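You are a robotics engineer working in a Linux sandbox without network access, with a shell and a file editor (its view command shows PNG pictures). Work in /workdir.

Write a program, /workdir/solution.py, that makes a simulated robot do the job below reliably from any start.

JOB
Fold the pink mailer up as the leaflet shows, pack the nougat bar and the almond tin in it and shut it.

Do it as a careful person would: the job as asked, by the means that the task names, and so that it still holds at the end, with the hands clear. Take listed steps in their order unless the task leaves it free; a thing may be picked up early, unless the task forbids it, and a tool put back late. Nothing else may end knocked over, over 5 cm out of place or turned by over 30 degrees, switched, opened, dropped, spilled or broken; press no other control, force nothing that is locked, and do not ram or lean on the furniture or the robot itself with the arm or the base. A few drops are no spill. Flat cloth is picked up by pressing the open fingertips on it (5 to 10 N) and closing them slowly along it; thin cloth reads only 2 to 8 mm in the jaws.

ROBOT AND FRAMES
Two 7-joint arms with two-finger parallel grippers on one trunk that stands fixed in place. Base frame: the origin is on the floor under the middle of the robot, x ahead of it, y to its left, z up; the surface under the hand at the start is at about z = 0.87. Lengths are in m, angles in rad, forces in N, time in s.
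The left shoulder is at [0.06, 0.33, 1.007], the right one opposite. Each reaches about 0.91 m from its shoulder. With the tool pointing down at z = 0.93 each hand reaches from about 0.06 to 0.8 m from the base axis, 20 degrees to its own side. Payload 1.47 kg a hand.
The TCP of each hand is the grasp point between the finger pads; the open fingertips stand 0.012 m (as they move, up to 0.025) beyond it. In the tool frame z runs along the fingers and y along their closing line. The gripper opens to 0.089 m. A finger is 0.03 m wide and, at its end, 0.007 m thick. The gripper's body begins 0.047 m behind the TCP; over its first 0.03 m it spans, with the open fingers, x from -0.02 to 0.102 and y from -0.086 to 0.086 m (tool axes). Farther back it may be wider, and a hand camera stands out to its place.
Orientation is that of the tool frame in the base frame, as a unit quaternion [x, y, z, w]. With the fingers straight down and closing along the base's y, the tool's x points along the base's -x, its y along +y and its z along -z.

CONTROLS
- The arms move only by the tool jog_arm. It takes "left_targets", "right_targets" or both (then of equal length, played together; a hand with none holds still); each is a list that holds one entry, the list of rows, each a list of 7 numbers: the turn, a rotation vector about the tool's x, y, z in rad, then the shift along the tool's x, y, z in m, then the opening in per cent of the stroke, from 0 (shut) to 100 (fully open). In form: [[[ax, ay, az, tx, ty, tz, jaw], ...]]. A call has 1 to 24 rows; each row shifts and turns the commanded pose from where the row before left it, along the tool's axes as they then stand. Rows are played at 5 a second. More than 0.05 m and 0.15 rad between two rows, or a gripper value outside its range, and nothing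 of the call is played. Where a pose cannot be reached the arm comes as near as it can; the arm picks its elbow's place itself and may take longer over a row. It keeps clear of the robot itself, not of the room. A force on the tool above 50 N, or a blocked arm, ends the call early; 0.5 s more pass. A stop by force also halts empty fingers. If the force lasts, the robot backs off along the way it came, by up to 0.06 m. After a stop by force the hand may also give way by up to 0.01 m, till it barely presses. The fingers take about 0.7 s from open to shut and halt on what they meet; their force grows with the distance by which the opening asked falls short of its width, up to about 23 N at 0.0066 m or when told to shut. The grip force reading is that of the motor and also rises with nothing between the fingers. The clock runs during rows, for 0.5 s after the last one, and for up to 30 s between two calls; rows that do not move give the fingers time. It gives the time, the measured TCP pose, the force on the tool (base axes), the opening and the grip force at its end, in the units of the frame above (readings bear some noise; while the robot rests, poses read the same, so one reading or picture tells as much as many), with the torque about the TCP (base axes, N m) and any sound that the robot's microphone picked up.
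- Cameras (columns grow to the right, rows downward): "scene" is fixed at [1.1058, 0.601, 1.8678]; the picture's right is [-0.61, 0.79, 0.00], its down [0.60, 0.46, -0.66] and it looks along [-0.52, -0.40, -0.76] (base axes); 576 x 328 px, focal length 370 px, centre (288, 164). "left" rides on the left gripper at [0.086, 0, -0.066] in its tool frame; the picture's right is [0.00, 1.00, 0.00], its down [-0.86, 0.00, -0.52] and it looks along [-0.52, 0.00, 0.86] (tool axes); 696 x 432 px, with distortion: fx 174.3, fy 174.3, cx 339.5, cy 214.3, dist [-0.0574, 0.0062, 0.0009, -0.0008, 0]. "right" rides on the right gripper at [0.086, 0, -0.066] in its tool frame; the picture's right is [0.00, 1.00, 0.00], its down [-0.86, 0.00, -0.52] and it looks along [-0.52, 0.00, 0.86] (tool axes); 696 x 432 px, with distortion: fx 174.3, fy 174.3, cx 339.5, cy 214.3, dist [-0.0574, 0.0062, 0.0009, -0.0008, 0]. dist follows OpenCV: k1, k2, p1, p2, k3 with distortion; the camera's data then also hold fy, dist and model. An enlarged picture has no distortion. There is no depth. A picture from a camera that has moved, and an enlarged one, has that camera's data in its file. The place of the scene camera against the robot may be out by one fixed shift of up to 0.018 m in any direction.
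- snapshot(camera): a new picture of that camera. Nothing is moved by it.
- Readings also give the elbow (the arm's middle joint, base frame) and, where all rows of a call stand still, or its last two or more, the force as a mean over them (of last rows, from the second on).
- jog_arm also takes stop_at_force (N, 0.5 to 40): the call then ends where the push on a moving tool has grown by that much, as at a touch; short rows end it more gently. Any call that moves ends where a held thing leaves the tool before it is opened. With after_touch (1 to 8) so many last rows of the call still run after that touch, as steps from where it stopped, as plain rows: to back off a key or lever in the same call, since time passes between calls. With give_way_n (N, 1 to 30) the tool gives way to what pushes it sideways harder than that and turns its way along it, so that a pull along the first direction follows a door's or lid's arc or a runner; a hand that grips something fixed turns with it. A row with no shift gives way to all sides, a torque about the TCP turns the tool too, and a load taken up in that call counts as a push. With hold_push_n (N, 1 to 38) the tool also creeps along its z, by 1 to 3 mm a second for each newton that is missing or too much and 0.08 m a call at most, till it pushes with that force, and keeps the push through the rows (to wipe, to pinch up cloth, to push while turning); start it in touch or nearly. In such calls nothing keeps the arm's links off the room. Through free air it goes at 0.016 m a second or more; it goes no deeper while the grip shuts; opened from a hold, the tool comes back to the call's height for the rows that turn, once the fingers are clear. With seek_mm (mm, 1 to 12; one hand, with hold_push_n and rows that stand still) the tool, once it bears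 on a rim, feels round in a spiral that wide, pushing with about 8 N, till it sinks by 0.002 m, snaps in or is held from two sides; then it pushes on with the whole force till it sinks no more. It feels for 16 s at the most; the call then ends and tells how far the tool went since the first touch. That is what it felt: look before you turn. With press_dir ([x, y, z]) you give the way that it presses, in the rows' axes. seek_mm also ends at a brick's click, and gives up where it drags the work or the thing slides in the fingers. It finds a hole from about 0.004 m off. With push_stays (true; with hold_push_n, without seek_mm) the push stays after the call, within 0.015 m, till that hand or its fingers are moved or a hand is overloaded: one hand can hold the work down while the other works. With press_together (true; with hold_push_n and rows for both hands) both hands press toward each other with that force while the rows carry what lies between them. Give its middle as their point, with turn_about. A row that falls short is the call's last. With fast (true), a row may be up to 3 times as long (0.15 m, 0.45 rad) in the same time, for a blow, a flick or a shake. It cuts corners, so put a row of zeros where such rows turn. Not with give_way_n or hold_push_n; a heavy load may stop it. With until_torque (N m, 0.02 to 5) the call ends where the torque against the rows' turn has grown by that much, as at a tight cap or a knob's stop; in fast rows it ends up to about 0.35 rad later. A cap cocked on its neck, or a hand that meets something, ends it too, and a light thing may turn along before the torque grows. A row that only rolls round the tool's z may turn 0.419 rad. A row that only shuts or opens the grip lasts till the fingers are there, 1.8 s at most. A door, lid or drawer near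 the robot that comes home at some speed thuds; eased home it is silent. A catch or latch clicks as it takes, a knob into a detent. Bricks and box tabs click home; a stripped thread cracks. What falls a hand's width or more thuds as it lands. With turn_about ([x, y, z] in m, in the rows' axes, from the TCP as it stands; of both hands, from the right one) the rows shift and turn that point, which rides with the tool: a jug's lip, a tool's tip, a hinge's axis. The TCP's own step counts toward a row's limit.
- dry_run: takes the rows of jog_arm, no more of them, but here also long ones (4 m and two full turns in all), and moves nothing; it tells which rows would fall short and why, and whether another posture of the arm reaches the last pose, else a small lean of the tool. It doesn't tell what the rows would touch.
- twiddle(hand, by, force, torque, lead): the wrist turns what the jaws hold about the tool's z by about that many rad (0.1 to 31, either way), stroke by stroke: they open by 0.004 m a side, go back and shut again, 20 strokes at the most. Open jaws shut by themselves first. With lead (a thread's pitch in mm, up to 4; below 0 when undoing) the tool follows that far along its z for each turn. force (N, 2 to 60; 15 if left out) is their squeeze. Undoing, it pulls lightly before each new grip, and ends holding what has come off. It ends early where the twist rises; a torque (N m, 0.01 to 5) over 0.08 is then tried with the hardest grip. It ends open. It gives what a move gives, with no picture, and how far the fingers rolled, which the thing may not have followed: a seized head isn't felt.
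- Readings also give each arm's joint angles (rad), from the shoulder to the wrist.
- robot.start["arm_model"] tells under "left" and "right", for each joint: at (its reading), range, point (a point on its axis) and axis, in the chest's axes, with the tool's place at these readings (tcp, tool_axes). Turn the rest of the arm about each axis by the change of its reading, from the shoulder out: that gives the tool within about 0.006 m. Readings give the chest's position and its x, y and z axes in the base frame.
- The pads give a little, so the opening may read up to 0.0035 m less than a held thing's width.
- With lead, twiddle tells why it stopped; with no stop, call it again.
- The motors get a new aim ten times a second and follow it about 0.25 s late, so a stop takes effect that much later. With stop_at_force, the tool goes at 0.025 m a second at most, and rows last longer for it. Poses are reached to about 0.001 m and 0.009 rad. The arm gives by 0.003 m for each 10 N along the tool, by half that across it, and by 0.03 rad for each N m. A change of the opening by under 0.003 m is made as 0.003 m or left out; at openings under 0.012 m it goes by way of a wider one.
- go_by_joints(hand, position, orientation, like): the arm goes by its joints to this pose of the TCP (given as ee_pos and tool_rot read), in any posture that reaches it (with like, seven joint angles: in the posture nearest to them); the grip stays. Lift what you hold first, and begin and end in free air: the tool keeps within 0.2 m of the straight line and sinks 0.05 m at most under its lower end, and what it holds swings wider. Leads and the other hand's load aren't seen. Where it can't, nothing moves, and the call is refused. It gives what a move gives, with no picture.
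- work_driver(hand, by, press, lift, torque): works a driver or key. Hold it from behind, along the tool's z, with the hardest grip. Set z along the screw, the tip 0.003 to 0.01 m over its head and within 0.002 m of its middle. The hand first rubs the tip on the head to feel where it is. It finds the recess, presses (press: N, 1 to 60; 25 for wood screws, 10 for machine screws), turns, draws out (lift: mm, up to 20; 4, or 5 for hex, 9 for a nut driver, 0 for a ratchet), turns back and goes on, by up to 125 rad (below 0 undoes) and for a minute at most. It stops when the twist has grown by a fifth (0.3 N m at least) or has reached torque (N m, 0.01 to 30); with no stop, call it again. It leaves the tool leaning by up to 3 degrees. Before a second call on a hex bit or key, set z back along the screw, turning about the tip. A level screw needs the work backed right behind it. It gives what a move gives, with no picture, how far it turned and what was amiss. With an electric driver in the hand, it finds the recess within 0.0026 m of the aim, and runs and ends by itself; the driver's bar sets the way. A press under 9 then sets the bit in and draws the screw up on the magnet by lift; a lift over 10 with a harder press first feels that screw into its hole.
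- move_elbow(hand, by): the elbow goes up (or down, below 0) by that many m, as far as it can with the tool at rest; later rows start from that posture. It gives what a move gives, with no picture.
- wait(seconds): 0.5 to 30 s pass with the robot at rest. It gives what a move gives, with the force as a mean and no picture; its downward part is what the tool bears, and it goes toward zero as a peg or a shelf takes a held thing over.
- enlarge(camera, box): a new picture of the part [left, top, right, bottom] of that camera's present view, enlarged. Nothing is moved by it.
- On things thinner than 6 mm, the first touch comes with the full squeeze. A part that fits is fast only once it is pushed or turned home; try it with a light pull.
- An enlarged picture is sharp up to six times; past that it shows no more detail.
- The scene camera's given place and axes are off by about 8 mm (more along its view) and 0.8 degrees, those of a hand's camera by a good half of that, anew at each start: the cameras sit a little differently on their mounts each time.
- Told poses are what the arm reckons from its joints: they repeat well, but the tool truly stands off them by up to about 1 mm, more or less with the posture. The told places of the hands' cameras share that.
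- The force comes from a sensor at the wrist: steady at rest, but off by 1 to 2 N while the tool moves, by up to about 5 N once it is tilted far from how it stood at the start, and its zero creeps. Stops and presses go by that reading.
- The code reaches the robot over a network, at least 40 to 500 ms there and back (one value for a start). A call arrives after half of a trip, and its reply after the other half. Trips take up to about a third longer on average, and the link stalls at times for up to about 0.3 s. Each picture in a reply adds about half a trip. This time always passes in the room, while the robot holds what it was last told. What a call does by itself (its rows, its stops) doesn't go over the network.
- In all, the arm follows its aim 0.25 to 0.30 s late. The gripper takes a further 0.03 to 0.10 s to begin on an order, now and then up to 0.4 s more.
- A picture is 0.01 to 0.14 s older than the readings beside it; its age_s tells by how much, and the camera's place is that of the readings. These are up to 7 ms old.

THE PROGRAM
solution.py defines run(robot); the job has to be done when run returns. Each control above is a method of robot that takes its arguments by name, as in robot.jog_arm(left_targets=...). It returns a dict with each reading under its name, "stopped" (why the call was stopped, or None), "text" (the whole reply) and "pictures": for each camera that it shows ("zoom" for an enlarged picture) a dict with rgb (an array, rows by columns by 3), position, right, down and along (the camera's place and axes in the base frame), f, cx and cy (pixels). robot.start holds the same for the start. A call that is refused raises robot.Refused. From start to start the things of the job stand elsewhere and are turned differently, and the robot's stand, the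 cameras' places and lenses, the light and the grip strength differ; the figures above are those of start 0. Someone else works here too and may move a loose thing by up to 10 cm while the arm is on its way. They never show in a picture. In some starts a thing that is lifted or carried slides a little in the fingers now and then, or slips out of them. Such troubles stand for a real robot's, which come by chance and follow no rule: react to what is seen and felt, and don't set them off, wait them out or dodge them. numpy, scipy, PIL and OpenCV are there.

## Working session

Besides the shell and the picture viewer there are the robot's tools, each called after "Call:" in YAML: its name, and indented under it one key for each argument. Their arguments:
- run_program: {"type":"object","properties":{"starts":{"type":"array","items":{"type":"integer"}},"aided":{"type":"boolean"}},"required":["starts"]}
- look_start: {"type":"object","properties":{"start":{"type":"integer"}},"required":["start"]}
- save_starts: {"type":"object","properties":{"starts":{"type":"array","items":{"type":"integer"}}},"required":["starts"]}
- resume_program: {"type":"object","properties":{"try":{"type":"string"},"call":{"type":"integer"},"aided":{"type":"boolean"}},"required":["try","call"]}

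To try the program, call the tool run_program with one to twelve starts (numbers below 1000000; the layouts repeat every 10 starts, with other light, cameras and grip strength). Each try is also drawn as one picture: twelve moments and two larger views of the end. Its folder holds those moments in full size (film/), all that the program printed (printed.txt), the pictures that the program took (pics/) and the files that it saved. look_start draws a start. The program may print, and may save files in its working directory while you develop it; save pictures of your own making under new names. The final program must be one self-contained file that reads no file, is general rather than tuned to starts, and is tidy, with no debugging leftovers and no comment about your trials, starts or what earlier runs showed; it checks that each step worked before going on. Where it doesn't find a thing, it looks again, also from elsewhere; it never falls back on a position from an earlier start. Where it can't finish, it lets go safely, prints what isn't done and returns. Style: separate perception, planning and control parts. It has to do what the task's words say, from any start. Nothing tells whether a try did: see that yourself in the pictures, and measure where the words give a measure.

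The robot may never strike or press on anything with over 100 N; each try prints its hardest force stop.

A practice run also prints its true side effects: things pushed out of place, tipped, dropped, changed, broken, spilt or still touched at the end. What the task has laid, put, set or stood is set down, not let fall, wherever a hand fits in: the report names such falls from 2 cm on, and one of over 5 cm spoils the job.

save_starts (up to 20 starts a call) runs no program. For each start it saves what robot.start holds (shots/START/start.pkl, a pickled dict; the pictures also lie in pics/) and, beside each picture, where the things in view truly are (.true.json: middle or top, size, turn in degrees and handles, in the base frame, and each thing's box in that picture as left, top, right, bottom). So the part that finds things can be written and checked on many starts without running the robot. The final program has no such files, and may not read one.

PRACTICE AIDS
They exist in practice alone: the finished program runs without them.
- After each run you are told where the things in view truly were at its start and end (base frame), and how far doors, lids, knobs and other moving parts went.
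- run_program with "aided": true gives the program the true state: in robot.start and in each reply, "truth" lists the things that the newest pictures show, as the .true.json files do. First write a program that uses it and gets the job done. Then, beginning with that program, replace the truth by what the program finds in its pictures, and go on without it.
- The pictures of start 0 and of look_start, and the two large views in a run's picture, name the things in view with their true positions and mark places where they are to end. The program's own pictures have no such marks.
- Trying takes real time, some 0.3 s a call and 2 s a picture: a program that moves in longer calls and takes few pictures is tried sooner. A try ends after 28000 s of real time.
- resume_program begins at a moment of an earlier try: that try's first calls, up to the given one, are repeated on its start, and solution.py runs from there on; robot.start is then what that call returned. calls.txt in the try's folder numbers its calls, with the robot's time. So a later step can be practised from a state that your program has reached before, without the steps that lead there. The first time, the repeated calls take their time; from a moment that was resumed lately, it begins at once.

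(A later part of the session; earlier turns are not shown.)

```bash
cd /workdir/dev; cat ctl.py; sed -n 1,350p job.py
```

```text
# ----------------------------------------------------------------------------------------
# Control: moving the hands
# ----------------------------------------------------------------------------------------

ROW_S = 0.2
MAX_ROWS = 24
STAY = (None, None, None)
TOUCHED, LOST, SHORT = 'changed by as much', 'left the tool', 'out of reach'


class Trouble(Exception):
    """A step did not go as it should."""


class Hands:
    """Plays tool paths on the robot and keeps track of what each hand was last told."""

    def __init__(self, robot):
        self.robot = robot
        self.reading = robot.start
        self.clicks = 0
        self.models = {hand: ArmModel(robot.start, hand) for hand in HANDS}
        self.aim = {hand: self.pose(hand) for hand in HANDS}
        self.jaw = {hand: min(STROKE, self.opening(hand)) for hand in HANDS}

    def pose(self, hand):
        return (np.array(self.reading[hand + '_ee_pos'], float),
                Rotation.from_quat(self.reading[hand + '_tool_rot']).as_matrix())

    def opening(self, hand):
        return self.reading[hand + '_opening'] / MM

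    def joints(self, hand):
        return np.array(self.reading[hand + '_joint angles'], float)

    def rest(self, seconds):
        self.reading = self.robot.wait(seconds=seconds)

    def take_bearings(self, hand):
        """Go on from where the hand truly is."""
        self.aim[hand] = self.pose(hand)

    def shifted(self, hand, offset):
        """A waypoint `offset` (mm, base axes) from the hand's aim."""
        return self.aim[hand][0] + np.asarray(offset, float) * MM, None, None

    def ease_off(self, hand, offset):
        """Leaves a contact by `offset` (mm, base axes) and takes fresh bearings in free air."""
        self.move(hand, [self.shifted(hand, offset)], speed=0.06, dwell=1, roughly=True)
        self.take_bearings(hand)

    def spaced(self, hand, path, speed, spin):
        """One waypoint for each row along `path`, a list of (position, attitude, opening) in
        which None stands for "as before"."""
        marks = [(*self.aim[hand], self.jaw[hand])]
        for waypoint in path:
            position, attitude, jaw = marks[-1]
            goal, goal_attitude, goal_jaw = (old if new is None else new for old, new in zip(marks[-1], waypoint))
            swing, twist = swing_of(attitude), twist_of(attitude)
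            more_swing = swing_of(goal_attitude) - swing
            more_twist = self.roll_between(hand, (position, attitude), (goal, goal_attitude))
            count = int(np.ceil(max(1.0, np.linalg.norm(goal - position) / (speed * ROW_S),
                                    (np.linalg.norm(more_swing) + abs(more_twist)) / (spin * ROW_S)) - 1e-6))
            for part in np.arange(1, count + 1) / count:
                turned = from_rotvec(swing + more_swing * part) @ tool_attitude(np.degrees(twist + more_twist * part))
                marks.append((position + (goal - position) * part, turned, jaw + (goal_jaw - jaw) * part))
        return marks[1:]

    def rows(self, hand, marks):
        rows = []
        for (position, attitude, *_), (goal, goal_attitude, jaw) in zip([self.aim[hand]] + marks, marks):
            row = *rotvec(attitude.T @ goal_attitude), *(attitude.T @ (goal - position)), np.clip(100.0 * jaw / STROKE, 0.0, 100.0)
            rows.append([float(value) if abs(value) > 1e-9 else 0.0 for value in row])
        return rows

    @staticmethod
    def roll_between(hand, first, second):
        """The roll from one pose to another that does not wind the last joint past its stop."""
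        short = wrap(twist_of(second[1]) - twist_of(first[1]))
        if abs(short) < 0.6:
            return short

        def unwound(position, attitude):
            bearing = bearing_of(hand, position - 0.25 * attitude[:, 2])
            return bearing + wrap(twist_of(attitude) - bearing)

        return unwound(*second) - unwound(*first)

    def move(self, hand, path, **options):
        """Moves one hand along a path; tells whether a touch that was asked for ended it."""
        return self.move_together({hand: path}, **options)

    def move_together(self, paths, speed=0.2, spin=0.7, dwell=0, carrying=False, roughly=False, **options):
        """Fingers that touch card on both sides count for the robot as holding it, so its report of a lost
        grip is heeded only while `carrying`. A path that is to be followed `roughly` goes on where it falls short."""
        restarts = 0
        paths = {hand: list(path) + [STAY] * dwell for hand, path in paths.items()}
        while any(paths.values()):
            paths = {hand: self.spaced(hand, path or [STAY], speed, spin) for hand, path in paths.items()}
            length = max(map(len, paths.values()))
            paths = {hand: marks + marks[-1:] * (length - len(marks)) for hand, marks in paths.items()}
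            played = length // -(-length // MAX_ROWS)
            stopped = self.play({hand: marks[:played] for hand, marks in paths.items()}, options)
            if stopped and TOUCHED in stopped:
                return True
            if stopped:
                restarts += 1
                if restarts > 6 or not (LOST in stopped and not carrying or SHORT in stopped and roughly):
                    raise Trouble(stopped)
                row = re.search(r'row (\d+)', stopped)
                played = (int(row.group(1)) if row else played) + (1 if SHORT in stopped else -1)
            paths = {hand: marks[played:] for hand, marks in paths.items()}
        return False

    def play(self, paths, options):
        """One call to the arms; gives the reason why it was stopped, or None."""
        targets = {hand + '_targets': [self.rows(hand, marks)] for hand, marks in paths.items()}
        try:
            self.reading = self.robot.jog_arm(**targets, **options)
        except self.robot.Refused as refusal:
            raise Trouble(str(refusal)) from refusal
        lines = self.reading['text'].splitlines()
        self.clicks += sum(line.count('click') for line in lines if line.startswith('heard'))
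        stopped = self.reading['stopped'] or next((line for line in lines if SHORT in line), None)
        for hand, marks in paths.items():
            self.aim[hand], self.jaw[hand] = marks[-1][:2], marks[-1][2]
            if stopped or 'hold_push_n' in options:
                self.take_bearings(hand)
        return stopped

    def feel_way(self, hand, path, newtons=8.0, **options):
        """Moves slowly along a path on which nothing should be."""
        if self.move(hand, path, stop_at_force=newtons, **options):
            raise Trouble(f'something is in the way of the {hand} hand')

    def push(self, hand, path, direction, newtons, **options):
        """Moves along a path while pushing toward `direction` (base axes) with a steady force."""
        way = self.aim[hand][1].T @ unit(direction)
        return self.move(hand, path, hold_push_n=float(newtons), press_dir=[float(v) for v in way], **options)

    def go_plainly(self, hand, position, attitude):
        """Goes to a pose in the arm's plain posture, unless the arm has much that posture already or cannot."""
        plain = self.models[hand].posture(position, attitude)
        if plain is None or np.abs(plain - self.joints(hand)).max() < 0.6:
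            return
        try:
            self.reading = self.robot.go_by_joints(hand=hand, position=position.tolist(), like=plain.tolist(),
                                                   orientation=Rotation.from_matrix(attitude).as_quat().tolist())
        except self.robot.Refused:
            return
        self.take_bearings(hand)


# ----------------------------------------------------------------------------------------
# The job
# ----------------------------------------------------------------------------------------

WALL_STATION = Pose(0.49, -0.14, TABLE_Z, np.radians(-172.0))
SIDE_STATION = {'right': Pose(0.53, -0.05, TABLE_Z, np.radians(-115.0)),
                'left': Pose(0.48, -0.07, TABLE_Z, np.radians(100.0))}
BAR_PARKING = Pose(0.64, -0.54, TABLE_Z, np.radians(-20.0))
TABLE_PART = {'left': Pose(0.60, 0.22, TABLE_Z, 0.0), 'right': Pose(0.60, -0.30, TABLE_Z, 0.0)}
LOOKOUT = {'left': (np.array([0.38, 0.14, 1.19]), tool_attitude(0.0, 30.0, 180.0)),
           'right': (np.array([0.43, -0.38, 1.16]), tool_attitude(0.0, 30.0, 180.0))}
NEARER = np.array([0.02, 0.11, 0.0])
FARTHER = {'left': np.array([0.14, -0.02, 0.0]), 'right': np.array([0.12, 0.08, 0.0])}
OVER_LEAFLET = 1.24
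OTHER = {'left': 'right', 'right': 'left'}
WALL_HAND = {'front': 'left', 'back': 'right'}
TRIES = 4

Step = namedtuple('Step', 'name act done outcomes swept', defaults=((), ()))


def ears_of(wall, angle):
    return {f'{side} {wall} ear': angle for side in SIDES}


def roll_of(side, outer, top, inner):
    return {side + ' outer': outer, side + ' top': top, side + ' inner': inner}


class Job:
    """The steps of the job, and what is known of the things on the table."""

    def __init__(self, robot):
        self.hands = Hands(robot)
        self.eyes = Eyes(robot, self.hands)
        self.box, self.angles = None, {}
        self.views, self.glances, self.tray_views = [], [], []
        self.locked = set()
        self.handle = None
        self.load = None

    def angle(self, crease):
        return self.angles.get(crease, 0.0)

    def lid(self):
        """The lid's angle as it would be on the back wall of the finished tray."""
        return self.angle('lid') + self.angle('back') - TRAY['back']

    def placed(self, path, frame=None):
        frame = frame or self.box
        return [(frame.point(tcp), frame.axes @ attitude, opening) for tcp, attitude, opening in path]

    def local(self, position, attitude):
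        return self.box.local(position), self.box.axes.T @ attitude

    def move(self, hand, path, **options):
        return self.hands.move(hand, self.placed(path), **options)

    def hover(self, hand, path):
        """Comes to rest in free air, and takes bearings there."""
        self.move(hand, path, dwell=1)
        self.hands.take_bearings(hand)

    def step_away(self, hand, offset, **options):
        self.hands.move(hand, [self.hands.shifted(hand, self.box.axes @ offset)], roughly=True, **options)

    def rise(self, hand):
        """A waypoint over the hand, as high as clears the box and the arm reaches."""
        position, _ = self.hands.aim[hand]
        ceiling = np.interp(np.linalg.norm((position - SHOULDER[hand])[:2]), (0.53, 0.66), (1.15, 1.02))
        return np.array([*position[:2], max(position[2], min(ceiling, position[2] + 0.12))]), None, None

    def withdraw(self, *hands):
        self.hands.move_together({hand: [self.rise(hand), (*LOOKOUT[hand], None)] for hand in hands}, dwell=1, roughly=True)
        for hand in hands:
            self.hands.take_bearings(hand)
            self.hands.go_plainly(hand, *LOOKOUT[hand])

    def get_ready(self):
        """The left hand may stand over the leaflet, so it comes to its place high up."""
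        high = {'right': LOOKOUT['right'][0][2], 'left': OVER_LEAFLET}
        for hand, height in high.items():
            position, _ = self.hands.aim[hand]
            goal, attitude = np.array([*LOOKOUT[hand][0][:2], height]), LOOKOUT[hand][1]
            self.hands.move(hand, [(np.array([*position[:2], max(position[2], height)]), None, 0.0)], roughly=True)
            self.hands.go_plainly(hand, goal, attitude)
            self.hands.move(hand, [(goal, attitude, None)], roughly=True)
        self.withdraw(*HANDS)

    def let_go(self):
        """Puts back what is carried, and brings both hands clear of the box."""
        for hand in HANDS:
            self.hands.take_bearings(hand)
        if self.load:
            self.put_back()
        self.handle = None
        for hand in ('right', 'left'):
            opening = self.hands.opening(hand)
            if not self.on_lookout(hand):
                self.hands.move(hand, [(None, None, 0.0 if opening < 1.5 else min(opening + 18.0, STROKE))], dwell=3)
                self.hands.ease_off(hand, -70.0 * self.hands.aim[hand][1][:, 2])
                self.withdraw(hand)

    # --- looking

    def on_lookout(self, hand):
        return np.linalg.norm(self.hands.aim[hand][0] - LOOKOUT[hand][0]) < 0.03

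    def free_hands(self):
        return [hand for hand in HANDS if self.on_lookout(hand)]

    def look_from(self, hand, offset, take):
        """The view that `take` gets from a place `offset` off the hand's lookout."""
        self.hands.move(hand, [self.rise(hand), (LOOKOUT[hand][0] + offset, LOOKOUT[hand][1], None)], dwell=2, roughly=True)
        view = take()
        self.withdraw(hand)
        return view

    def glance(self):
        """Withdraws the right hand by way of a steeper view of the box, which the next look makes use of."""
        points = outline_points(Shape(self.box, self.angles))
        self.glances.append(self.look_from('right', NEARER, lambda: self.eyes.photograph('right', points)))

    def survey(self, elsewhere=False):
        """Searches the whole table for the mailer."""
        views = [self.look_from(hand, FARTHER[hand], lambda: self.eyes.snapshot(hand)) if elsewhere else self.eyes.snapshot(hand)
                 for hand in self.free_hands()]
        middle = Shape(Pose(0.55, -0.03, TABLE_Z, self.box.yaw if self.box else 0.0), self.angles)
        self.box = search(views, middle, 240.0, np.arange(0.0, 360.0, 8.0)).box

    def look(self, outcomes=(), swept=()):
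        """Finds the mailer and its creases anew; see fit_mailer."""
        glances, self.glances = self.glances, []
        for attempt in range(TRIES):
            shape = Shape(self.box, self.angles)
            points = np.vstack([outline_points(Shape(self.box, {**self.angles, **outcome})) for outcome in [*outcomes, {}]])
            self.views = glances + [self.eyes.photograph(hand, points) for hand in self.free_hands()]
            found, glances = fit_mailer(self.views, shape, outcomes, swept, self.locked), []
            if coverage(self.views, found) < 0.45:
                self.survey(elsewhere=attempt > 0)
                continue
            self.box = found.box
            if found.box.is_near(shape.box, 25.0, 10.0):
                self.angles = found.angles
                return
        raise Trouble('the mailer is not to be seen')

    def find(self, item):
        """Where an item lies on the table: seen from its own hand, else from elsewhere."""
        hand = item.hand
        takes = [lambda camera=camera: self.eyes.snapshot(camera) for camera in (hand, OTHER[hand], 'scene')]
        takes.insert(2, lambda: self.look_from(hand, FARTHER[hand], takes[0]))
        spot = best_sighting(item, (take() for take in takes), TABLE_PART[hand], 380.0)
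        if spot is None:
            raise Trouble(f'the {item.name} is not to be seen')
        return spot

    def in_tray(self, item):
        """Where the last pictures show an item inside the box (mm, the box's frame), or None."""
        spot = best_sighting(item, self.tray_views + self.views, Pose(*self.box.point(CARD * UP), self.box.yaw), 64.0)
        place = None if spot is None else self.box.local(spot.origin)
        return place if place is not None and abs(place[1]) < 42.0 else None

    # --- the flat blank

    def stroke(self, goal):
        tracks = plan_stroke(self.box, goal)
        attitudes = {hand: reaching(hand, tracks[hand]) for hand in HANDS}

        def both(part, height):
            return {hand: [drag_stance(place, attitudes[hand], height) for place in tracks[hand][part]] for hand in HANDS}

        self.hands.move_together(both(slice(1), 90.0), roughly=True)
        self.hands.move_together(both(slice(1), 12.0), dwell=1)
        self.hands.move_together(both(slice(1), -7.0), speed=0.035)
        self.hands.move_together(both(slice(1, None), -7.0), speed=0.06, dwell=1)
        self.withdraw(*HANDS)

    def at_wall_station(self):
        return self.box.is_near(WALL_STATION, 14.0, 5.0)

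    def to_wall_station(self):
        for _ in range(12):
            if self.at_wall_station():
                return
            if self.angle('front') > 60.0:
                self.take_handle('right')
                self.carry(WALL_STATION)
                self.drop_handle()
            else:
                self.stroke(WALL_STATION)
            self.look()
        raise Trouble('the blank does not follow the fingers')

    def calibrate(self):
        """Learns from views of the flat blank how the cameras sit on the hands."""
        views, shape = [], Shape(self.box, self.angles)
        for hand in HANDS:
            views.append(self.eyes.photograph(hand, outline_points(shape)))
            for roll in (-75.0, 75.0):
                self.hands.move(hand, [viewpoint(hand, self.box.point(30.0 * LIDWARD), roll)], spin=0.74, dwell=2, roughly=True)
                views.append(self.eyes.photograph(hand, outline_points(shape)))
            self.withdraw(hand)
        shape, errors = calibrate(views, shape)
        if min(agreement([view], shape, 3.0)[1] for view in views) < 0.4:
            raise Trouble('the views of the blank disagree')
        self.eyes.errors.update(errors)

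    def calibrated(self):
        return self.eyes.errors['left'].any()

    # --- the long walls

    def hold_down(self, hand, contact):
        self.hover(hand, [moved(contact, 90.0 * UP), moved(contact, 70.0 * UP)])
        self.move(hand, [moved(contact, -5.0 * UP)], stop_at_force=5.0)
        if self.local(*self.hands.pose(hand))[0][2] > contact[0][2] + 8.0:
            raise Trouble(f'something is in the way of the {hand} hand')
        self.hands.push(hand, [STAY], -UP, 32.0, dwell=6, push_stays=True)
        planned = self.box
        self.look()
        if not self.box.is_near(planned, 12.0, 5.0):
            raise Trouble('the mailer has been moved')

    def pry(self, wall):
        """Presses a pad against a free edge, and lifts it off the table by friction."""
        hand, start = WALL_HAND[wall], pry_stance(wall, 0.0, 8.0)
        inward = self.box.axes @ LIDWARD * -WALLS[wall]
        self.hover(hand, [moved(start, 80.0 * UP), moved(start, 30.0 * UP)])
        self.move(hand, [moved(start, 8.0 * UP)], speed=0.1)
        self.move(hand, [moved(start, -6.0 * UP)], stop_at_force=4.0)
        self.hands.push(hand, [self.hands.shifted(hand, -0.5 * UP)], inward, 14.0, dwell=11)
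        slip = self.hands.aim[hand][0] - self.box.point(pry_stance(wall, 0.0)[0])
        arc = self.placed([pry_stance(wall, angle) for angle in steps(0.0, 38.0, 2.0)])
        self.hands.push(hand, [moved(waypoint, slip) for waypoint in arc], inward, 14.0, dwell=4)
        self.hands.ease_off(hand, -25.0 * inward)
        self.withdraw(hand)

    def scoop(self, wall, path, **options):
        outside = scoop_stance(wall, 0.0, -12.0)
        self.hover(WALL_HAND[wall], [moved(outside, 90.0 * UP), moved(outside, 30.0 * UP)])
        self.move(WALL_HAND[wall], [outside], speed=0.1)
        self.move(WALL_HAND[wall], [scoop_stance(wall, 0.0, 3.0)] + path, **options)

    def overfold_wall(self, wall, begin, end):
        """Card springs back, so the wall is held well past upright; the arm's give is made up for."""
        hand, aim = WALL_HAND[wall], end
        self.move(hand, [wall_stance(wall, angle, 46.0) for angle in steps(begin, end, 6.0)], speed=0.06, dwell=4)
        for _ in range(3):
            missing = end - pushed_to(wall, {}, *self.local(*self.hands.pose(hand)))
            if missing < 1.0:
                break
            aim = min(aim + 1.3 * missing, end + 22.0)
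            self.move(hand, [wall_stance(wall, aim, 46.0)], speed=0.02, dwell=4)
        self.hands.rest(CREASE_S)
        self.move(hand, [wall_stance(wall, angle, 46.0) for angle in steps(aim, 66.0, 8.0)], speed=0.08)
        self.step_away(hand, 40.0 * WALLS[wall] * LIDWARD + 40.0 * UP)
        self.hands.ease_off(OTHER[hand], 90.0 * UP)
        self.withdraw(*HANDS)

    def raise_front_wall(self):
        self.to_wall_station()
        self.hold_down('right', floor_stance('front'))
        if self.angle('front') < 8.0:
            self.pry('front')
            self.look([{'front': 15.0}], ['front'])
        if self.angle('front') < 8.0:
            raise Trouble('the front wall has not come off the table')
        if self.angle('front') < 30.0:
            self.scoop('front', [scoop_stance('front', angle, 20.0) for angle in steps(10.0, 70.0, 15.0)], speed=0.05, dwell=14)
            self.step_away('left', -35.0 * LIDWARD + 25.0 * UP, speed=0.08)
        under = wall_stance('front', 28.0, 50.0)
        self.move('left', [moved(under, -35.0 * LIDWARD + 30.0 * UP), moved(under, -35.0 * LIDWARD)], speed=0.08, dwell=1)
        self.move('left', [under], speed=0.06)
        self.overfold_wall('front', 28.0, 147.0)

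    def raise_back_wall(self):
        self.to_wall_station()
        if self.angle('tuck') < 8.0:
            self.hold_down('left', lid_stance())
            self.pry('back')
            self.hands.ease_off('left', 90.0 * UP)
            self.angles['tuck'] = 19.0
        self.hold_down('left', floor_stance('back'))
        if self.angle('back') < 20.0:
            self.scoop('back', [scoop_stance('back', angle, 22.0) for angle in steps(0.0, 55.0, 5.0)], speed=0.08, dwell=8)
            self.step_away('right', 110.0 * LIDWARD + 10.0 * UP, speed=0.08)
        under = wall_stance('back', 14.0, 200.0)
        self.move('right', [moved(under, 60.0 * LIDWARD + 60.0 * UP), moved(under, 60.0 * LIDWARD)], speed=0.12, dwell=1)
        self.move('right', [under], speed=0.08)
        self.move('right', [wall_stance('back', angle, 200.0) for angle in steps(14.0, 90.0, 6.0)], speed=0.1)
        self.move('right', [wall_stance('back', 92.0, 46.0)], speed=0.1, dwell=1)
        self.overfold_wall('back', 92.0, 152.0)

    # --- the left hand turns and holds the box by its front wall

    def take_handle(self, side):
        """Takes the end of the wall that leaves this side free, or the other if the wrist cannot turn so far."""
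        camera = twist_of(self.box.axes @ handle_stance(side, 0.0)[1])
        if abs(wrap(camera - bearing_of('left', self.box.origin))) > np.radians(155.0):
            side = OTHER[side]
        astride = handle_stance(side, 30.0)
        self.hover('left', [moved(astride, 90.0 * UP), moved(astride, 50.0 * UP)])
        self.hands.feel_way('left', self.placed([astride]))
        self.move('left', [handle_stance(side, opening) for opening in (22.0, 14.0, 8.0, 0.0)], dwell=2)
        self.handle = side
        self.check_handle()

    def check_handle(self):
        if not 1.2 < self.hands.opening('left') < 5.0:
            raise Trouble('the front wall is not between the fingers')

    def held(self, opening=0.0):
        """The left hand's waypoint on the handle as it truly lies in the fingers."""
        tcp, attitude = self.local(*self.hands.aim['left'])
        return np.array([*tcp[:2], handle_stance(self.handle, opening)[0][2]]), attitude, opening

    def drop_handle(self):
        astride = self.held(24.0)
        self.move('left', [astride], dwell=2)
        self.move('left', [moved(astride, 100.0 * UP)], speed=0.12, roughly=True)
        self.handle = None
        self.withdraw('left')

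    def carry(self, goal):
        held, bearing = self.held(), bearing_of('left', goal.origin)
        camera = twist_of(self.box.axes @ held[1])
        turn_by = wrap(camera + goal.yaw - self.box.yaw - bearing) - wrap(camera - bearing)
        path = [self.placed([moved(held, 3.0 * UP)], between(self.box, goal, turn_by, part))[0] for part in np.linspace(0.0, 1.0, 13)]
        try:
            self.hands.move('left', path + self.placed([held], goal), speed=0.12, dwell=1, carrying=True)
        finally:
            self.box = carried(held, *self.hands.aim['left'])
        self.check_handle()

    def present(self, side):
        """Brings this side of the box round to the right hand, and holds the box by its other end."""
        station = SIDE_STATION[side]
        for _ in range(TRIES):
            if self.handle is None:
                self.take_handle(side)
            if not self.box.is_near(station, 10.0, 4.0):
                self.carry(station)
            if self.handle == side:
                self.look()
                grip = self.held()[0] - handle_stance(side, 0.0)[0]
                if np.linalg.norm(grip) < 10.0 and self.box.is_near(station, 15.0, 6.0):
                    return
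```

```bash
cd /workdir/dev; sed -n 350,700p job.py; cat dbg.py x2.py r1.py mock.py
```

```text
                    return
            self.drop_handle()
            self.look()
        raise Trouble('the box does not stay in the fingers')

    # --- ears, side walls and wings

    def fold_ear(self, side, wall):
        walls = {'front': 90.0, 'back': 84.0}
        start = ear_stance(side, wall, walls, 0.0, 48.0 if wall == 'back' else 28.0)
        outside = moved(start, 40.0 * SIDES[side] * ALONG)
        self.hover('right', [moved(outside, 70.0 * UP), outside])
        self.move('right', [start], speed=0.15)
        self.move('right', [ear_stance(side, wall, walls, angle) for angle in steps(-10.0, 162.0, 10.0)], speed=0.06, dwell=2)
        self.hands.rest(CREASE_S)
        self.move('right', [ear_stance(side, wall, walls, angle) for angle in steps(162.0, 75.0, 10.0)], speed=0.08)
        self.step_away('right', 60.0 * SIDES[side] * ALONG + 60.0 * UP)

    def open_ears(self, side):
        return [wall for wall in ('back', 'front') if self.angle(f'{side} {wall} ear') < 76.0]

    def fold_ears(self, side):
        self.present(side)
        for wall in self.open_ears(side):
            self.fold_ear(side, wall)
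        self.glance()

    def right_back_wall(self, side):
        """Folding its ears makes the back wall lean back; a push on the lid's wing rights it."""
        start = nudge_stance(side, 75.0)
        outside = moved(start, 60.0 * SIDES[side] * ALONG)
        self.move('right', [moved(outside, -90.0 * LIDWARD + 20.0 * UP), outside, start], speed=0.12)
        self.move('right', [nudge_stance(side, lean) for lean in steps(75.0, 14.0, 10.0)], speed=0.08, dwell=6)
        self.move('right', [nudge_stance(side, lean) for lean in steps(14.0, 50.0, 10.0)], speed=0.06)
        self.step_away('right', 70.0 * SIDES[side] * ALONG)
        self.angles['back'] = TRAY['back']

    def raise_side(self, side, held):
        """The left hand tilts the box for the right one to get under the side piece and lay it over the ears."""
        self.move('left', [tilted(held, side, 7.5)], speed=0.06, carrying=True)
        under = chain_stance(side, 16.0)
        outside = moved(under, 45.0 * SIDES[side] * ALONG)
        self.hover('right', [moved(outside, 90.0 * UP), outside])
        self.move('right', [under], speed=0.06)
        self.check_handle()
        self.move('left', [moved(held, -3.0 * UP)], speed=0.05, dwell=2)
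        self.move('right', [chain_stance(side, angle) for angle in steps(16.0, 90.0, 8.0)], speed=0.08)
        self.move('right', [roll_stance(side, *entry) for entry in ROLL_OVER], speed=0.04, dwell=4)

    def squeeze_roll(self, side):
        """The tabs scrape over the floor on the last stretch; rocking the jaws outward lifts them."""
        for height, leans in ((30.0, (-1.0, 3.0, 7.0)), (25.0, (-1.0, 3.0, 7.0, 11.0)), (33.0, (-1.0, 5.0, 11.0)), (25.0, (-1.0,))):
            self.move('right', [astride_roll(side, height, 22.0, -4.0)], speed=0.03)
            for lean in leans:
                self.move('right', [astride_roll(side, height + 1.0, 0.0, lean)], speed=0.02, spin=0.08, dwell=2)
                if self.hands.opening('right') < 7.0:
                    raise Trouble(f'the {side} side wall is not between the fingers')
                if self.hands.opening('right') < 11.0:
                    self.move('right', [astride_roll(side, height + 1.0, 0.0)], spin=0.15)
                    return
        raise Trouble(f'the {side} inner wall does not go in')

    def lock_roll(self, side):
        """The squeezing jaws draw the tabs down into their slots, and a push from above seats them."""
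        clicks = self.hands.clicks
        for newtons, rows in ((30.0, 8), (38.0, 4), (38.0, 6)):
            if self.hands.clicks == clicks:
                self.hands.push('right', [STAY], -UP, newtons, dwell=rows)
        self.hands.move('right', [(None, None, 30.0)], dwell=4)
        self.hands.ease_off('right', 20.0 * UP)
        top = roll_top_stance(side)
        self.move('right', [astride_roll(side, 85.0, 30.0), moved(top, 20.0 * UP)], speed=0.1, dwell=3)
        self.move('right', [moved(top, 4.0 * UP)], speed=0.05)
        self.hands.push('right', [STAY], -UP, 28.0, dwell=14)
        self.hands.ease_off('right', 40.0 * UP)
        if self.hands.clicks > clicks:
            self.angles.update({name: angle for name, angle in TRAY.items() if side in name or name in WALLS})
            self.locked |= {name for name in TRAY if side in name or name in WALLS}

    def roll_side(self, side):
        self.present(side)
        held = self.held()
        if self.angle(side + ' outer') < 30.0:
            if not self.locked:
                self.right_back_wall(side)
            self.raise_side(side, held)
        else:
            self.move('left', [moved(held, -3.0 * UP)], speed=0.05)
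            self.hover('right', [moved(roll_stance(side, *ROLL_AGAIN[0]), 60.0 * UP)])
            self.move('right', [roll_stance(side, *entry) for entry in ROLL_AGAIN], speed=0.04, dwell=2)
        self.move('right', [roll_stance(side, *entry) for entry in ROLL_IN], speed=0.025)
        self.squeeze_roll(side)
        self.lock_roll(side)
        self.move('left', [held], dwell=1)
        self.glance()

    def fold_wing(self, side):
        self.present(side)
        lid = self.lid()
        start = wing_stance(side, lid, 0.0, 15.0)
        outside = moved(start, 50.0 * SIDES[side] * ALONG)
        self.hover('right', [moved(outside, 40.0 * SIDES[side] * ALONG - 50.0 * LIDWARD + 50.0 * UP), outside])
        self.move('right', [start], speed=0.1)
        self.move('right', [wing_stance(side, lid, angle) for angle in steps(-10.0, 156.0, 9.0)], speed=0.05, dwell=1)
        self.hands.rest(CREASE_S)
        self.move('right', [wing_stance(side, lid, angle) for angle in steps(156.0, 70.0, 10.0)], speed=0.08)
        self.step_away('right', 60.0 * SIDES[side] * ALONG - 20.0 * LIDWARD + 20.0 * UP)
        self.glance()

    def set_box_down(self):
        """Leaves the box free at the place where it is packed and shut."""
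        if not self.box.is_near(SIDE_STATION['left'], 20.0, 8.0):
            self.present('left')
        if self.handle:
            self.drop_handle()
            self.look()

    # --- the bar and the tin

    def pick(self, item):
        hand, spot = item.hand, self.find(item)
        for _ in range(TRIES):
            expected = grip_frame(item, spot)
            self.hands.move(hand, self.placed([grip_stance(item.width + 26.0, 100.0)], expected), dwell=2, roughly=True)
            self.hands.take_bearings(hand)
            around = expected.point([[x, y, item.height] for x in (-90.0, 90.0) for y in (-90.0, 90.0)])
            takes = (lambda: self.eyes.photograph(hand, around), lambda: self.eyes.snapshot(hand))
            spot = best_sighting(item, (take() for take in takes), expected, 130.0)
            if spot is None:
                raise Trouble(f'the {item.name} is not where it was seen')
            spot = grip_frame(item, spot)
            if spot.is_near(expected, 25.0, 20.0):
                break
        self.hands.move(hand, self.placed([grip_stance(item.width + 26.0, 35.0)], spot), speed=0.1)
        self.hands.feel_way(hand, self.placed([grip_stance(item.width + 26.0)], spot))
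        self.hands.move(hand, self.placed([grip_stance(item.width + gap) for gap in (8.0, -4.0)], spot), dwell=3)
        self.load = item, spot
        if not self.has_load():
            raise Trouble(f'the {item.name} is not between the fingers')

    def has_load(self):
        item, _ = self.load
        return abs(self.hands.opening(item.hand) - item.width) < 2.6

    def carry_item(self, path, **options):
        self.hands.move(self.load[0].hand, path, speed=0.15, dwell=1, carrying=True, **options)
        if not self.has_load():
            raise Trouble(f'the {self.load[0].name} has slipped out of the fingers')

    def set_down(self, spot):
        """Lowers the load till it bears, and lets it go unless it has come down on something else."""
        item, _ = self.load
        self.hands.move(item.hand, self.placed([holding_stance(item, -3.0)], spot), stop_at_force=4.0, carrying=True)
        height = spot.local(self.hands.pose(item.hand)[0])[2] - holding_stance(item, 0.0)[0][2]
        if height > 14.0:
            raise Trouble(f'the {item.name} has come down on something')
        self.hands.move(item.hand, self.placed([grip_stance(item.width + 8.0, max(height, 0.0) + 0.5)], spot), dwell=3)
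        self.load = None
        self.hands.move(item.hand, self.placed([grip_stance(item.width + 8.0, 75.0)], spot), speed=0.08, dwell=1)

    def put_back(self):
        item, spot = self.load
        if self.has_load():
            top = self.rise(item.hand)
            over = self.placed([holding_stance(item, spot.local(top[0])[2] - holding_stance(item, 0.0)[0][2])], spot)
            self.hands.move(item.hand, [top] + over + self.placed([holding_stance(item, 25.0)], spot), speed=0.12, roughly=True)
            self.set_down(spot)
        self.load = None

    def park_bar(self):
        """The blank needs the room where the bar lies."""
        self.pick(BAR)
        self.carry_item([self.hands.shifted('right', 20.0 * UP)] + self.placed([holding_stance(BAR, 20.0)], BAR_PARKING))
        self.set_down(BAR_PARKING)
        self.withdraw('right')

    def bar_parked(self):
        return np.linalg.norm(self.find(BAR).origin - BAR_PARKING.origin) < 0.04

    def put_in(self, item):
        """Carries an item low over the table to the front of the box, and lifts it in there."""
        self.set_box_down()
        self.pick(item)
        y, camera = SET_PLACE[item]
        spot = Pose(*self.box.point([0.0, y, CARD]), self.box.yaw + np.radians(camera))
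        before = Pose(*self.box.point(WAY_IN[item]), spot.yaw)
        self.carry_item([self.hands.shifted(item.hand, 20.0 * UP)] + self.placed([holding_stance(item, 20.0)], before))
        planned = self.box
        self.look()
        if not self.box.is_near(planned, 20.0, 8.0):
            raise Trouble('the box has been moved')
        spot = Pose(*self.box.point([0.0, y, CARD]), self.box.yaw + np.radians(camera))
        self.carry_item(self.placed([holding_stance(item, 90.0)], before) + self.placed([holding_stance(item, 85.0)], spot))
        self.hands.take_bearings(item.hand)
        self.set_down(spot)
        self.glance_in(item.hand)

    def glance_in(self, hand):
        corners = [[x, y, z] for x in (-HALF_X, HALF_X) for y in (-HALF_Y, HALF_Y) for z in (0.0, RIM)]
        self.tray_views = [self.eyes.photograph(hand, self.box.point(corners))]
        self.withdraw(hand)

    def bar_in_front(self):
        place = self.in_tray(BAR)
        return place is not None and place[1] < BAR_Y + 5.0

    def draw_bar(self):
        """With one pad outside the front wall, the other draws the bar toward it: that makes room for the tin."""
        place = self.in_tray(BAR)
        wide = min((SET_PLACE[BAR][0] if place is None else place[1]) + BAR.width / 2.0 + 9.0, 27.0)
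        narrow = BAR_Y + BAR.width / 2.0
        self.hover('right', [moved(drawing_stance(wide, 90.0), -60.0 * ALONG - 30.0 * LIDWARD), drawing_stance(wide, 70.0)])
        self.hands.feel_way('right', self.placed([drawing_stance(wide)]))
        self.move('right', [drawing_stance(y) for y in steps(wide, narrow, 4.0)], dwell=2)
        self.move('right', [drawing_stance(narrow + 6.0)], dwell=1)
        self.move('right', [drawing_stance(narrow + 6.0, 90.0)], speed=0.08, dwell=1)
        self.glance_in('right')

    # --- the lid

    def pin(self):
        """The left hand holds the box down by a side wall."""
        if self.on_lookout('left'):
            self.set_box_down()
            contact, planned = pin_stance(), self.box
            inward = -np.cos(np.radians(11.0)) * UP - np.sin(np.radians(11.0)) * ALONG
            self.hover('left', [moved(contact, -70.0 * inward - 40.0 * LIDWARD), moved(contact, -25.0 * inward)])
            self.look()
            if not self.box.is_near(planned, 8.0, 3.0):
                raise Trouble('the box has been moved')
            self.move('left', [moved(contact, -3.0 * inward)], speed=0.05)
            self.hands.push('left', [STAY], self.box.axes @ inward, 22.0, dwell=10, push_stays=True)
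            self.look()

    def crease_tuck(self):
        self.pin()
        lid, tuck = self.lid(), self.angle('tuck')
        self.hover('right', [moved(tuck_stance(lid, tuck, 60.0, -30.0), -100.0 * ALONG), tuck_stance(lid, tuck, 60.0, -30.0)])
        self.move('right', [tuck_stance(lid, tuck, 60.0)], speed=0.08)
        self.move('right', [tuck_stance(lid, tuck, opening) for opening in (45.0, 30.0, 16.0, 0.0)], dwell=3)
        if self.hands.opening('right') < 1.2:
            raise Trouble('the tuck flap is not between the fingers')
        path = [tuck_stance(np.interp(angle, (tuck, 116.0), (lid, -62.0)), angle, 0.0) for angle in steps(tuck, 116.0, 8.0)]
        self.move('right', path, speed=0.06, dwell=1)
        self.hands.rest(CREASE_S)
        path = [tuck_stance(np.interp(angle, (68.0, 116.0), (-40.0, -62.0)), angle, 0.0) for angle in steps(116.0, 68.0, 8.0)]
        self.move('right', path, speed=0.06)
        self.move('right', [tuck_stance(-40.0, 68.0, 50.0)], dwell=3)
        self.move('right', [tuck_stance(-40.0, 68.0, 50.0, -25.0)], speed=0.08)
        self.withdraw('right')

    def swing_lid(self):
        """Creases the lid forward, so that it stands over the box by itself."""
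        start = swinging_stance(-56.0)
        self.hover('right', [moved(start, 70.0 * UP - 70.0 * ALONG), moved(start, 70.0 * UP)])
        self.move('right', [start], speed=0.1)
        self.move('right', [swinging_stance(angle) for angle in steps(-56.0, 58.0, 8.0)], speed=0.08, dwell=1)
        self.hands.rest(CREASE_S)
        self.move('right', [swinging_stance(angle) for angle in steps(58.0, 8.0, 8.0)], speed=0.08, dwell=1)

    def tuck_in(self):
        """One finger brings the lid down while the other bends the flap in behind the front wall."""
        self.move('right', [straddling_stance(0.0)], speed=0.06, dwell=2)
        self.move('right', [straddling_stance(angle) for angle in steps(0.0, 45.0, 8.0)], speed=0.06, dwell=1)
        self.move('right', [tucking_stance(*angles) for angles in TUCKING], speed=0.025, spin=0.25, dwell=1)
        self.move('right', [tucking_stance(*angles) for angles in ENTERING], speed=0.025, spin=0.25, dwell=1)
        self.move('right', [closing_stance(66.0, 36.0, 15.0, 52.0), closing_stance(66.0, 36.0, 0.0, 64.0)], speed=0.03, dwell=1)
        self.move('right', [closing_stance(angle, 36.0, 0.0, 64.0) for angle in (74.0, 82.0, 88.0, 95.0)], speed=0.03, dwell=6)
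        self.hands.ease_off('right', 60.0 * UP)

    def shut(self):
        self.pin()
        self.swing_lid()
        self.tuck_in()
        self.hands.ease_off('left', 60.0 * UP)
        self.withdraw(*HANDS)
        self.hands.rest(3.0)

    # --- the order of work

    def programme(self):
        """The leaflet's steps. `outcomes` are the angles at which a step may leave the creases."""
        def bent(crease, least):
            return lambda: self.angle(crease) > least

        def ears(side):
            names = [f'{side} {wall} ear' for wall in WALLS]
            return Step(f'fold in the {side} ears', lambda: self.fold_ears(side), lambda: not self.open_ears(side),
                        [{'back': 83.0, **dict.fromkeys(names, 92.0)}], names)

        def roll(side):
            return Step(f'roll in and lock the {side} side wall', lambda: self.roll_side(side), lambda: side + ' top' in self.locked,
                        [roll_of(side, 90.0, 90.0, 90.0), roll_of(side, 52.0, 52.0, 66.0)])

        def wing(side):
            name = side + ' wing'
            return Step(f'fold in the {name}', lambda: self.fold_wing(side), bent(name, 74.0), [{name: 89.0}], [name])

        def pack(item):
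            return Step(f'pack the {item.name}', lambda: self.put_in(item), lambda: self.in_tray(item) is not None)

        return [
            Step('move the bar aside', self.park_bar, self.bar_parked),
            Step('slide the blank within reach', self.to_wall_station, self.at_wall_station),
            Step('measure the blank', self.calibrate, self.calibrated),
            Step('raise the front wall', self.raise_front_wall, bent('front', 76.0),
                 [{'front': 86.0, **ears_of('front', -11.0)}], ['front']),
            Step('raise the back wall', self.raise_back_wall, bent('back', 78.0),
                 [{'back': 88.0, 'lid': -33.0, **ears_of('back', -34.0)}, {'back': 30.0, 'lid': -5.0}, {'tuck': 0.0}], ['back']),
            ears('right'), ears('left'), roll('left'), roll('right'), wing('right'), wing('left'),
            pack(BAR), Step('draw the bar to the front wall', self.draw_bar, self.bar_in_front), pack(TIN),
            Step('crease the tuck flap', self.crease_tuck, bent('tuck', 52.0), [{'lid': -33.0, 'tuck': 67.0}], ['tuck']),
            Step('shut the lid', self.shut, lambda: self.lid() > 84.0 and self.angle('tuck') > 80.0,
                 [{'lid': 91.0, 'tuck': 89.0}, {'lid': 85.0, 'tuck': 70.0}, {'lid': 40.0, 'tuck': 72.0}]),
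        ]

    def achieve(self, step):
        """Does a step till a look shows that it is done."""
        for _ in range(TRIES):
            try:
                step.act()
            except Trouble as trouble:
                print(f'{step.name}: {trouble}')
                self.glances, self.tray_views = [], []
                self.let_go()
            self.look(step.outcomes, step.swept)
            if step.done():
                return
        raise Trouble(f'{TRIES} tries have failed')

    def work(self):
        programme = self.programme()
        try:
            self.get_ready()
            self.survey()
            self.look()
            while programme:
                self.achieve(programme[0])
                programme.pop(0)
            print('The mailer is folded, packed and shut.')
        except Trouble as trouble:
            print(f'Stopped: {trouble}. Not done: ' + '; '.join(step.name for step in programme) + '.')
            with suppress(Trouble):
                self.let_go()


def run(robot):
    Job(robot).work()

import pickle, os
np.set_printoptions(precision=1, suppress=True, linewidth=160)
SHORT = {'front wall': 'front', 'back wall': 'back', 'lid': 'lid', 'tuck flap': 'tuck'}
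for _s in SIDES:
    SHORT.update({f'{_s} front ear': f'{_s} front ear', f'{_s} back ear': f'{_s} back ear', f'{_s} outer wall': f'{_s} outer', f'{_s} wall top': f'{_s} top', f'{_s} inner wall': f'{_s} inner', f'{_s} lid wing': f'{_s} wing'})
def abbr(n): return n if ' ' not in n else ''.join(w[0] for w in n.split()).upper()
def true_angles(r):
    return {SHORT[t['name'][12:]]: t['now'] for t in r.get('truth', []) if t['name'][12:] in SHORT}
def true_thing(r, name):
    return next((t for t in r.get('truth', []) if t['name'] == name), None)
def true_box(r):
    m = true_thing(r, 'pink mailer')
    a = np.radians(m['yaw']); c = np.array(m['centre'][:2])
    ang = true_angles(r); F = fold(ang); A = [np.zeros(2)]; B = [c]
    for t in r['truth']:
        n = SHORT.get(t['name'][12:])
        if n and PANELS[n].parent == 'floor':
            A.append(PANELS[n].pivot[:2] * MM); B.append(np.array(t['pivot'][:2]))
    A = np.array(A); B = np.array(B); ac = A - A.mean(0); bc = B - B.mean(0)
    w = 0.003
    a = np.arctan2((ac[:, 0] * bc[:, 1] - ac[:, 1] * bc[:, 0]).sum() + w * np.sin(a), (ac * bc).sum() + w * np.cos(a))
    o = B.mean(0) - turn(UP, a)[:2, :2] @ A.mean(0)
    return Pose(o[0], o[1], 0.87, a)
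def angs(r):
    m = true_thing(r, 'pink mailer')
    return ' '.join(f'{abbr(k)}={v:.0f}' for k, v in sorted(true_angles(r).items()) if abs(v) > 0.7) + (f" box={m['centre']},{m['yaw']:.0f},{m.get('tilt')}" if m else '')
def zoom_at(robot, c, P, half):
    d = np.array(P) - c['position']; z = d @ c['along']
    u = c['f'] * (d @ c['right']) / z + c['cx']; v = c['f'] * (d @ c['down']) / z + c['cy']
    w = c['f'] * half / z; hh = w * 328 / 576
    return robot.enlarge(camera='scene', box=[int(max(0, u - w)), int(max(0, v - hh)), int(min(576, u + w)), int(min(328, v + hh))])
class Spy:
    """wraps the robot: logs odd replies, counts calls"""
    def __init__(s, robot):
        s._r = robot; s.start = dict(robot.start); s.start.setdefault('arm_model', pickle.load(open('/workdir/shots/%d/start.pkl' % (START_NO % 20), 'rb'))['arm_model']); s.start['pictures'] = {**{k: robot.snapshot(camera=k)['pictures'][k] for k in ('left', 'right') if k not in s.start.get('pictures', {})}, **s.start.get('pictures', {})}; s.last = robot.start; s.known = {}; s.Refused = robot.Refused; s.n = 0
        s.log = open('log.txt', 'w')
    def __getattr__(s, name):
        def call(**kw):
            r = s.last = getattr(s._r, name)(**kw); s.n += 1
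            for t in r.get('truth', []): s.known[t['name']] = t
            known = ('time_s', 'left_', 'right_', 'chest', 'right joints', 'left joints')
            odd = [l for l in r['text'].split('\n') if not l.startswith(known) and 'changed by as much' not in l and 'times; it' not in l and l != 'taken' and not l.startswith('stops so far') and 'left the tool' not in l]
            if odd: s.say(f'  !! #{s.n} {name}', ' | '.join(odd)[:330])
            return r
        return call
    def say(s, *a):
        print(*a, file=s.log, flush=True)

class Dev(Job):
    def __init__(s, robot):
        super().__init__(Spy(robot)); s.robot = s.hands.robot; s.say = s.robot.say; s.k = 0
        s.box = true_box(robot.start)
    def all_angles(s): return true_angles({'truth': list(s.robot.known.values())})
    def keep(s, tag, views, **more):
        try: b = true_box(s.robot.last)
        except Exception: b = s.box
        s.k += 1
        vs = [dict(v, rgb=cv2.imencode('.png', v['rgb'])[1]) for v in views]
        pickle.dump(dict(tag=tag, n=s.robot.n, views=vs, true=(*b.origin, b.yaw), angles=s.all_angles(), prior=(*s.box.origin, s.box.yaw), prior_angles=dict(s.angles), known=s.robot.known,
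                         hands={k: (*s.hands.pose(k), s.hands.opening(k)) for k in HANDS}, **more), open(f'look{s.k:02d}.pkl', 'wb'))
        return b
    def survey(s):
        s.keep('survey', [s.eyes.snapshot(k) for k in ('scene', 'left', 'right')])
    def look(s, *creases, hands=HANDS):
        try: guess = true_box(s.robot.last)
        except Exception: guess = s.box
        views = [s.eyes.photograph(k, outline_points(guess, s.all_angles())) for k in hands]
        s.box = s.keep('look', views, creases=creases); s.angles = s.all_angles()
        s.say(f'#{s.robot.n} look{s.k}', ' '.join(f'{abbr(k)}={v:.0f}' for k, v in sorted(s.angles.items()) if abs(v) > 1.5), s.box.origin[:2] * 1000, f'{np.degrees(s.box.yaw):.1f}')
    def note(s, hand, tag, finger=None):
        h = s.hands; p, R = h.pose(hand); o = h.opening(hand); off = np.array([0, 0, tip_length(o)])
        if finger is not None: off[1] = np.sign(R[:, 1] @ s.box.axes @ finger) * o / 2
        lag = (p - h.aim[hand][0]) @ s.box.axes / MM
        s.say(f"#{s.robot.n} {tag:7s} {hand[0]} p={s.box.local(p + R @ off * MM)} d={lag} F={h.force(hand) @ s.box.axes} op={o:.1f} {s.changes(h.reading)}")
    def find(s, item, near=None):
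        if near is None: v = s.eyes.snapshot(item.hand)
        else: v = s.eyes.photograph(item.hand, near.point([[x, y, 10] for x in (-90, 90) for y in (-90, 90)]))
        s.keep(('find ' if near is None else 'close ') + item.name, [v])
        t = s.robot.known[item.name]; p = np.array(t['centre']); o = p - SHOULDER[item.hand]; b = np.arctan2(o[1], o[0])
        s.say('   found', item.name, p * 1000, t['yaw'])
        return Pose(*p[:2], TABLE_Z, b + wrap(2 * (np.radians(t['yaw']) - b)) / 2 if item is BAR else 0.0)
    def items(s):
        for n in ('nougat bar', 'almond tin'):
            t = s.robot.known.get(n); s.say(n, t and (s.box.local(t['centre']), t['yaw'] - np.degrees(s.box.yaw)))
    def arm(s, hand):
        s.say('   arm', hand, s.hands.joints(hand), np.array(s.hands.reading[hand + '_elbow']) * 100)
    def changes(s, r):
        now = {abbr(k): f'{v:.0f}'.replace('-0', '0') for k, v in true_angles(r).items()}; old = s.__dict__.setdefault('seen', {})
        out = ' '.join(f'{k}={v}' for k, v in now.items() if abs(float(old.get(k, '0')) - float(v)) > 1); old.update({k: v for k, v in now.items() if f'{k}=' in out}); return out
START_NO = 0
def run(robot):
    e = Dev(robot); h = e.hands
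    try: e.work()
    except Trouble as t: e.say('TROUBLE', t); e.arm('left'); e.arm('right'); robot.snapshot(camera='scene')
    except Exception:
        import traceback; e.say('CRASH', traceback.format_exc())
"""kinematic stand-in for the robot: catches crashes and too long rows before a real run"""
import pickle, sys, os, numpy as np
from scipy.spatial.transform import Rotation as R
os.makedirs('/tmp/mock', exist_ok=True); os.chdir('/tmp/mock')
S = {}; exec(open('/workdir/solution.py').read(), S)
class Mock:
    class Refused(Exception): pass
    def __init__(s):
        s.start = pickle.load(open('/workdir/shots/0/start.pkl', 'rb')); s.r = dict(s.start); s.rows = 0; s.calls = 0
        s.truth = [dict(name='pink mailer', centre=[.49, -.14, .871], yaw=-172.), dict(name='nougat bar', centre=[.64, -.3, .88], yaw=10.), dict(name='almond tin', centre=[.64, .3, .88], yaw=10.)]
        s.truth += [dict(name='pink mailer ' + n, now=v, pivot=[.49, -.14, .87]) for n, v in (('lid', -33), ('tuck flap', 17))]
        s.truth += [dict(name='pink mailer back wall', now=89, pivot=[.498, -.196, .87])]
        s.start['truth'] = s.truth
    def reply(s, **k): s.calls += 1; return dict(s.r, stopped=None, text='taken', truth=s.truth, **k)
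    def jog_arm(s, **k):
        for h in ('left', 'right'):
            if h + '_targets' not in k: continue
            rows = k[h + '_targets'][0]; assert 1 <= len(rows) <= 24
            p = np.array(s.r[h + '_ee_pos']); Q = R.from_quat(s.r[h + '_tool_rot'])
            for row in rows:
                assert np.linalg.norm(row[:3]) <= .15 and np.linalg.norm(row[3:6]) <= .05, row
                p = p + Q.apply(row[3:6]); Q = Q * R.from_rotvec(row[:3])
            s.r[h + '_ee_pos'] = p; s.r[h + '_tool_rot'] = Q.as_quat(); s.r[h + '_opening'] = row[6] * .000889
        s.rows += len(rows); return s.reply()
    def go_by_joints(s, **k): return s.reply()
    def wait(s, **k): s.rows += k['seconds'] * 5; return s.reply()
    def snapshot(s, camera): return s.reply(pictures=s.start['pictures']) if 0 else dict(s.reply(), pictures=s.start['pictures'])
    def enlarge(s, camera, box): assert box[0] < box[2] and box[1] < box[3], box; return dict(s.reply(), pictures={'zoom': s.start['pictures'][camera]})
m = Mock(); S['run'](m); print(m.calls, m.rows / 5); print(open('log.txt').read()[-700:])
```

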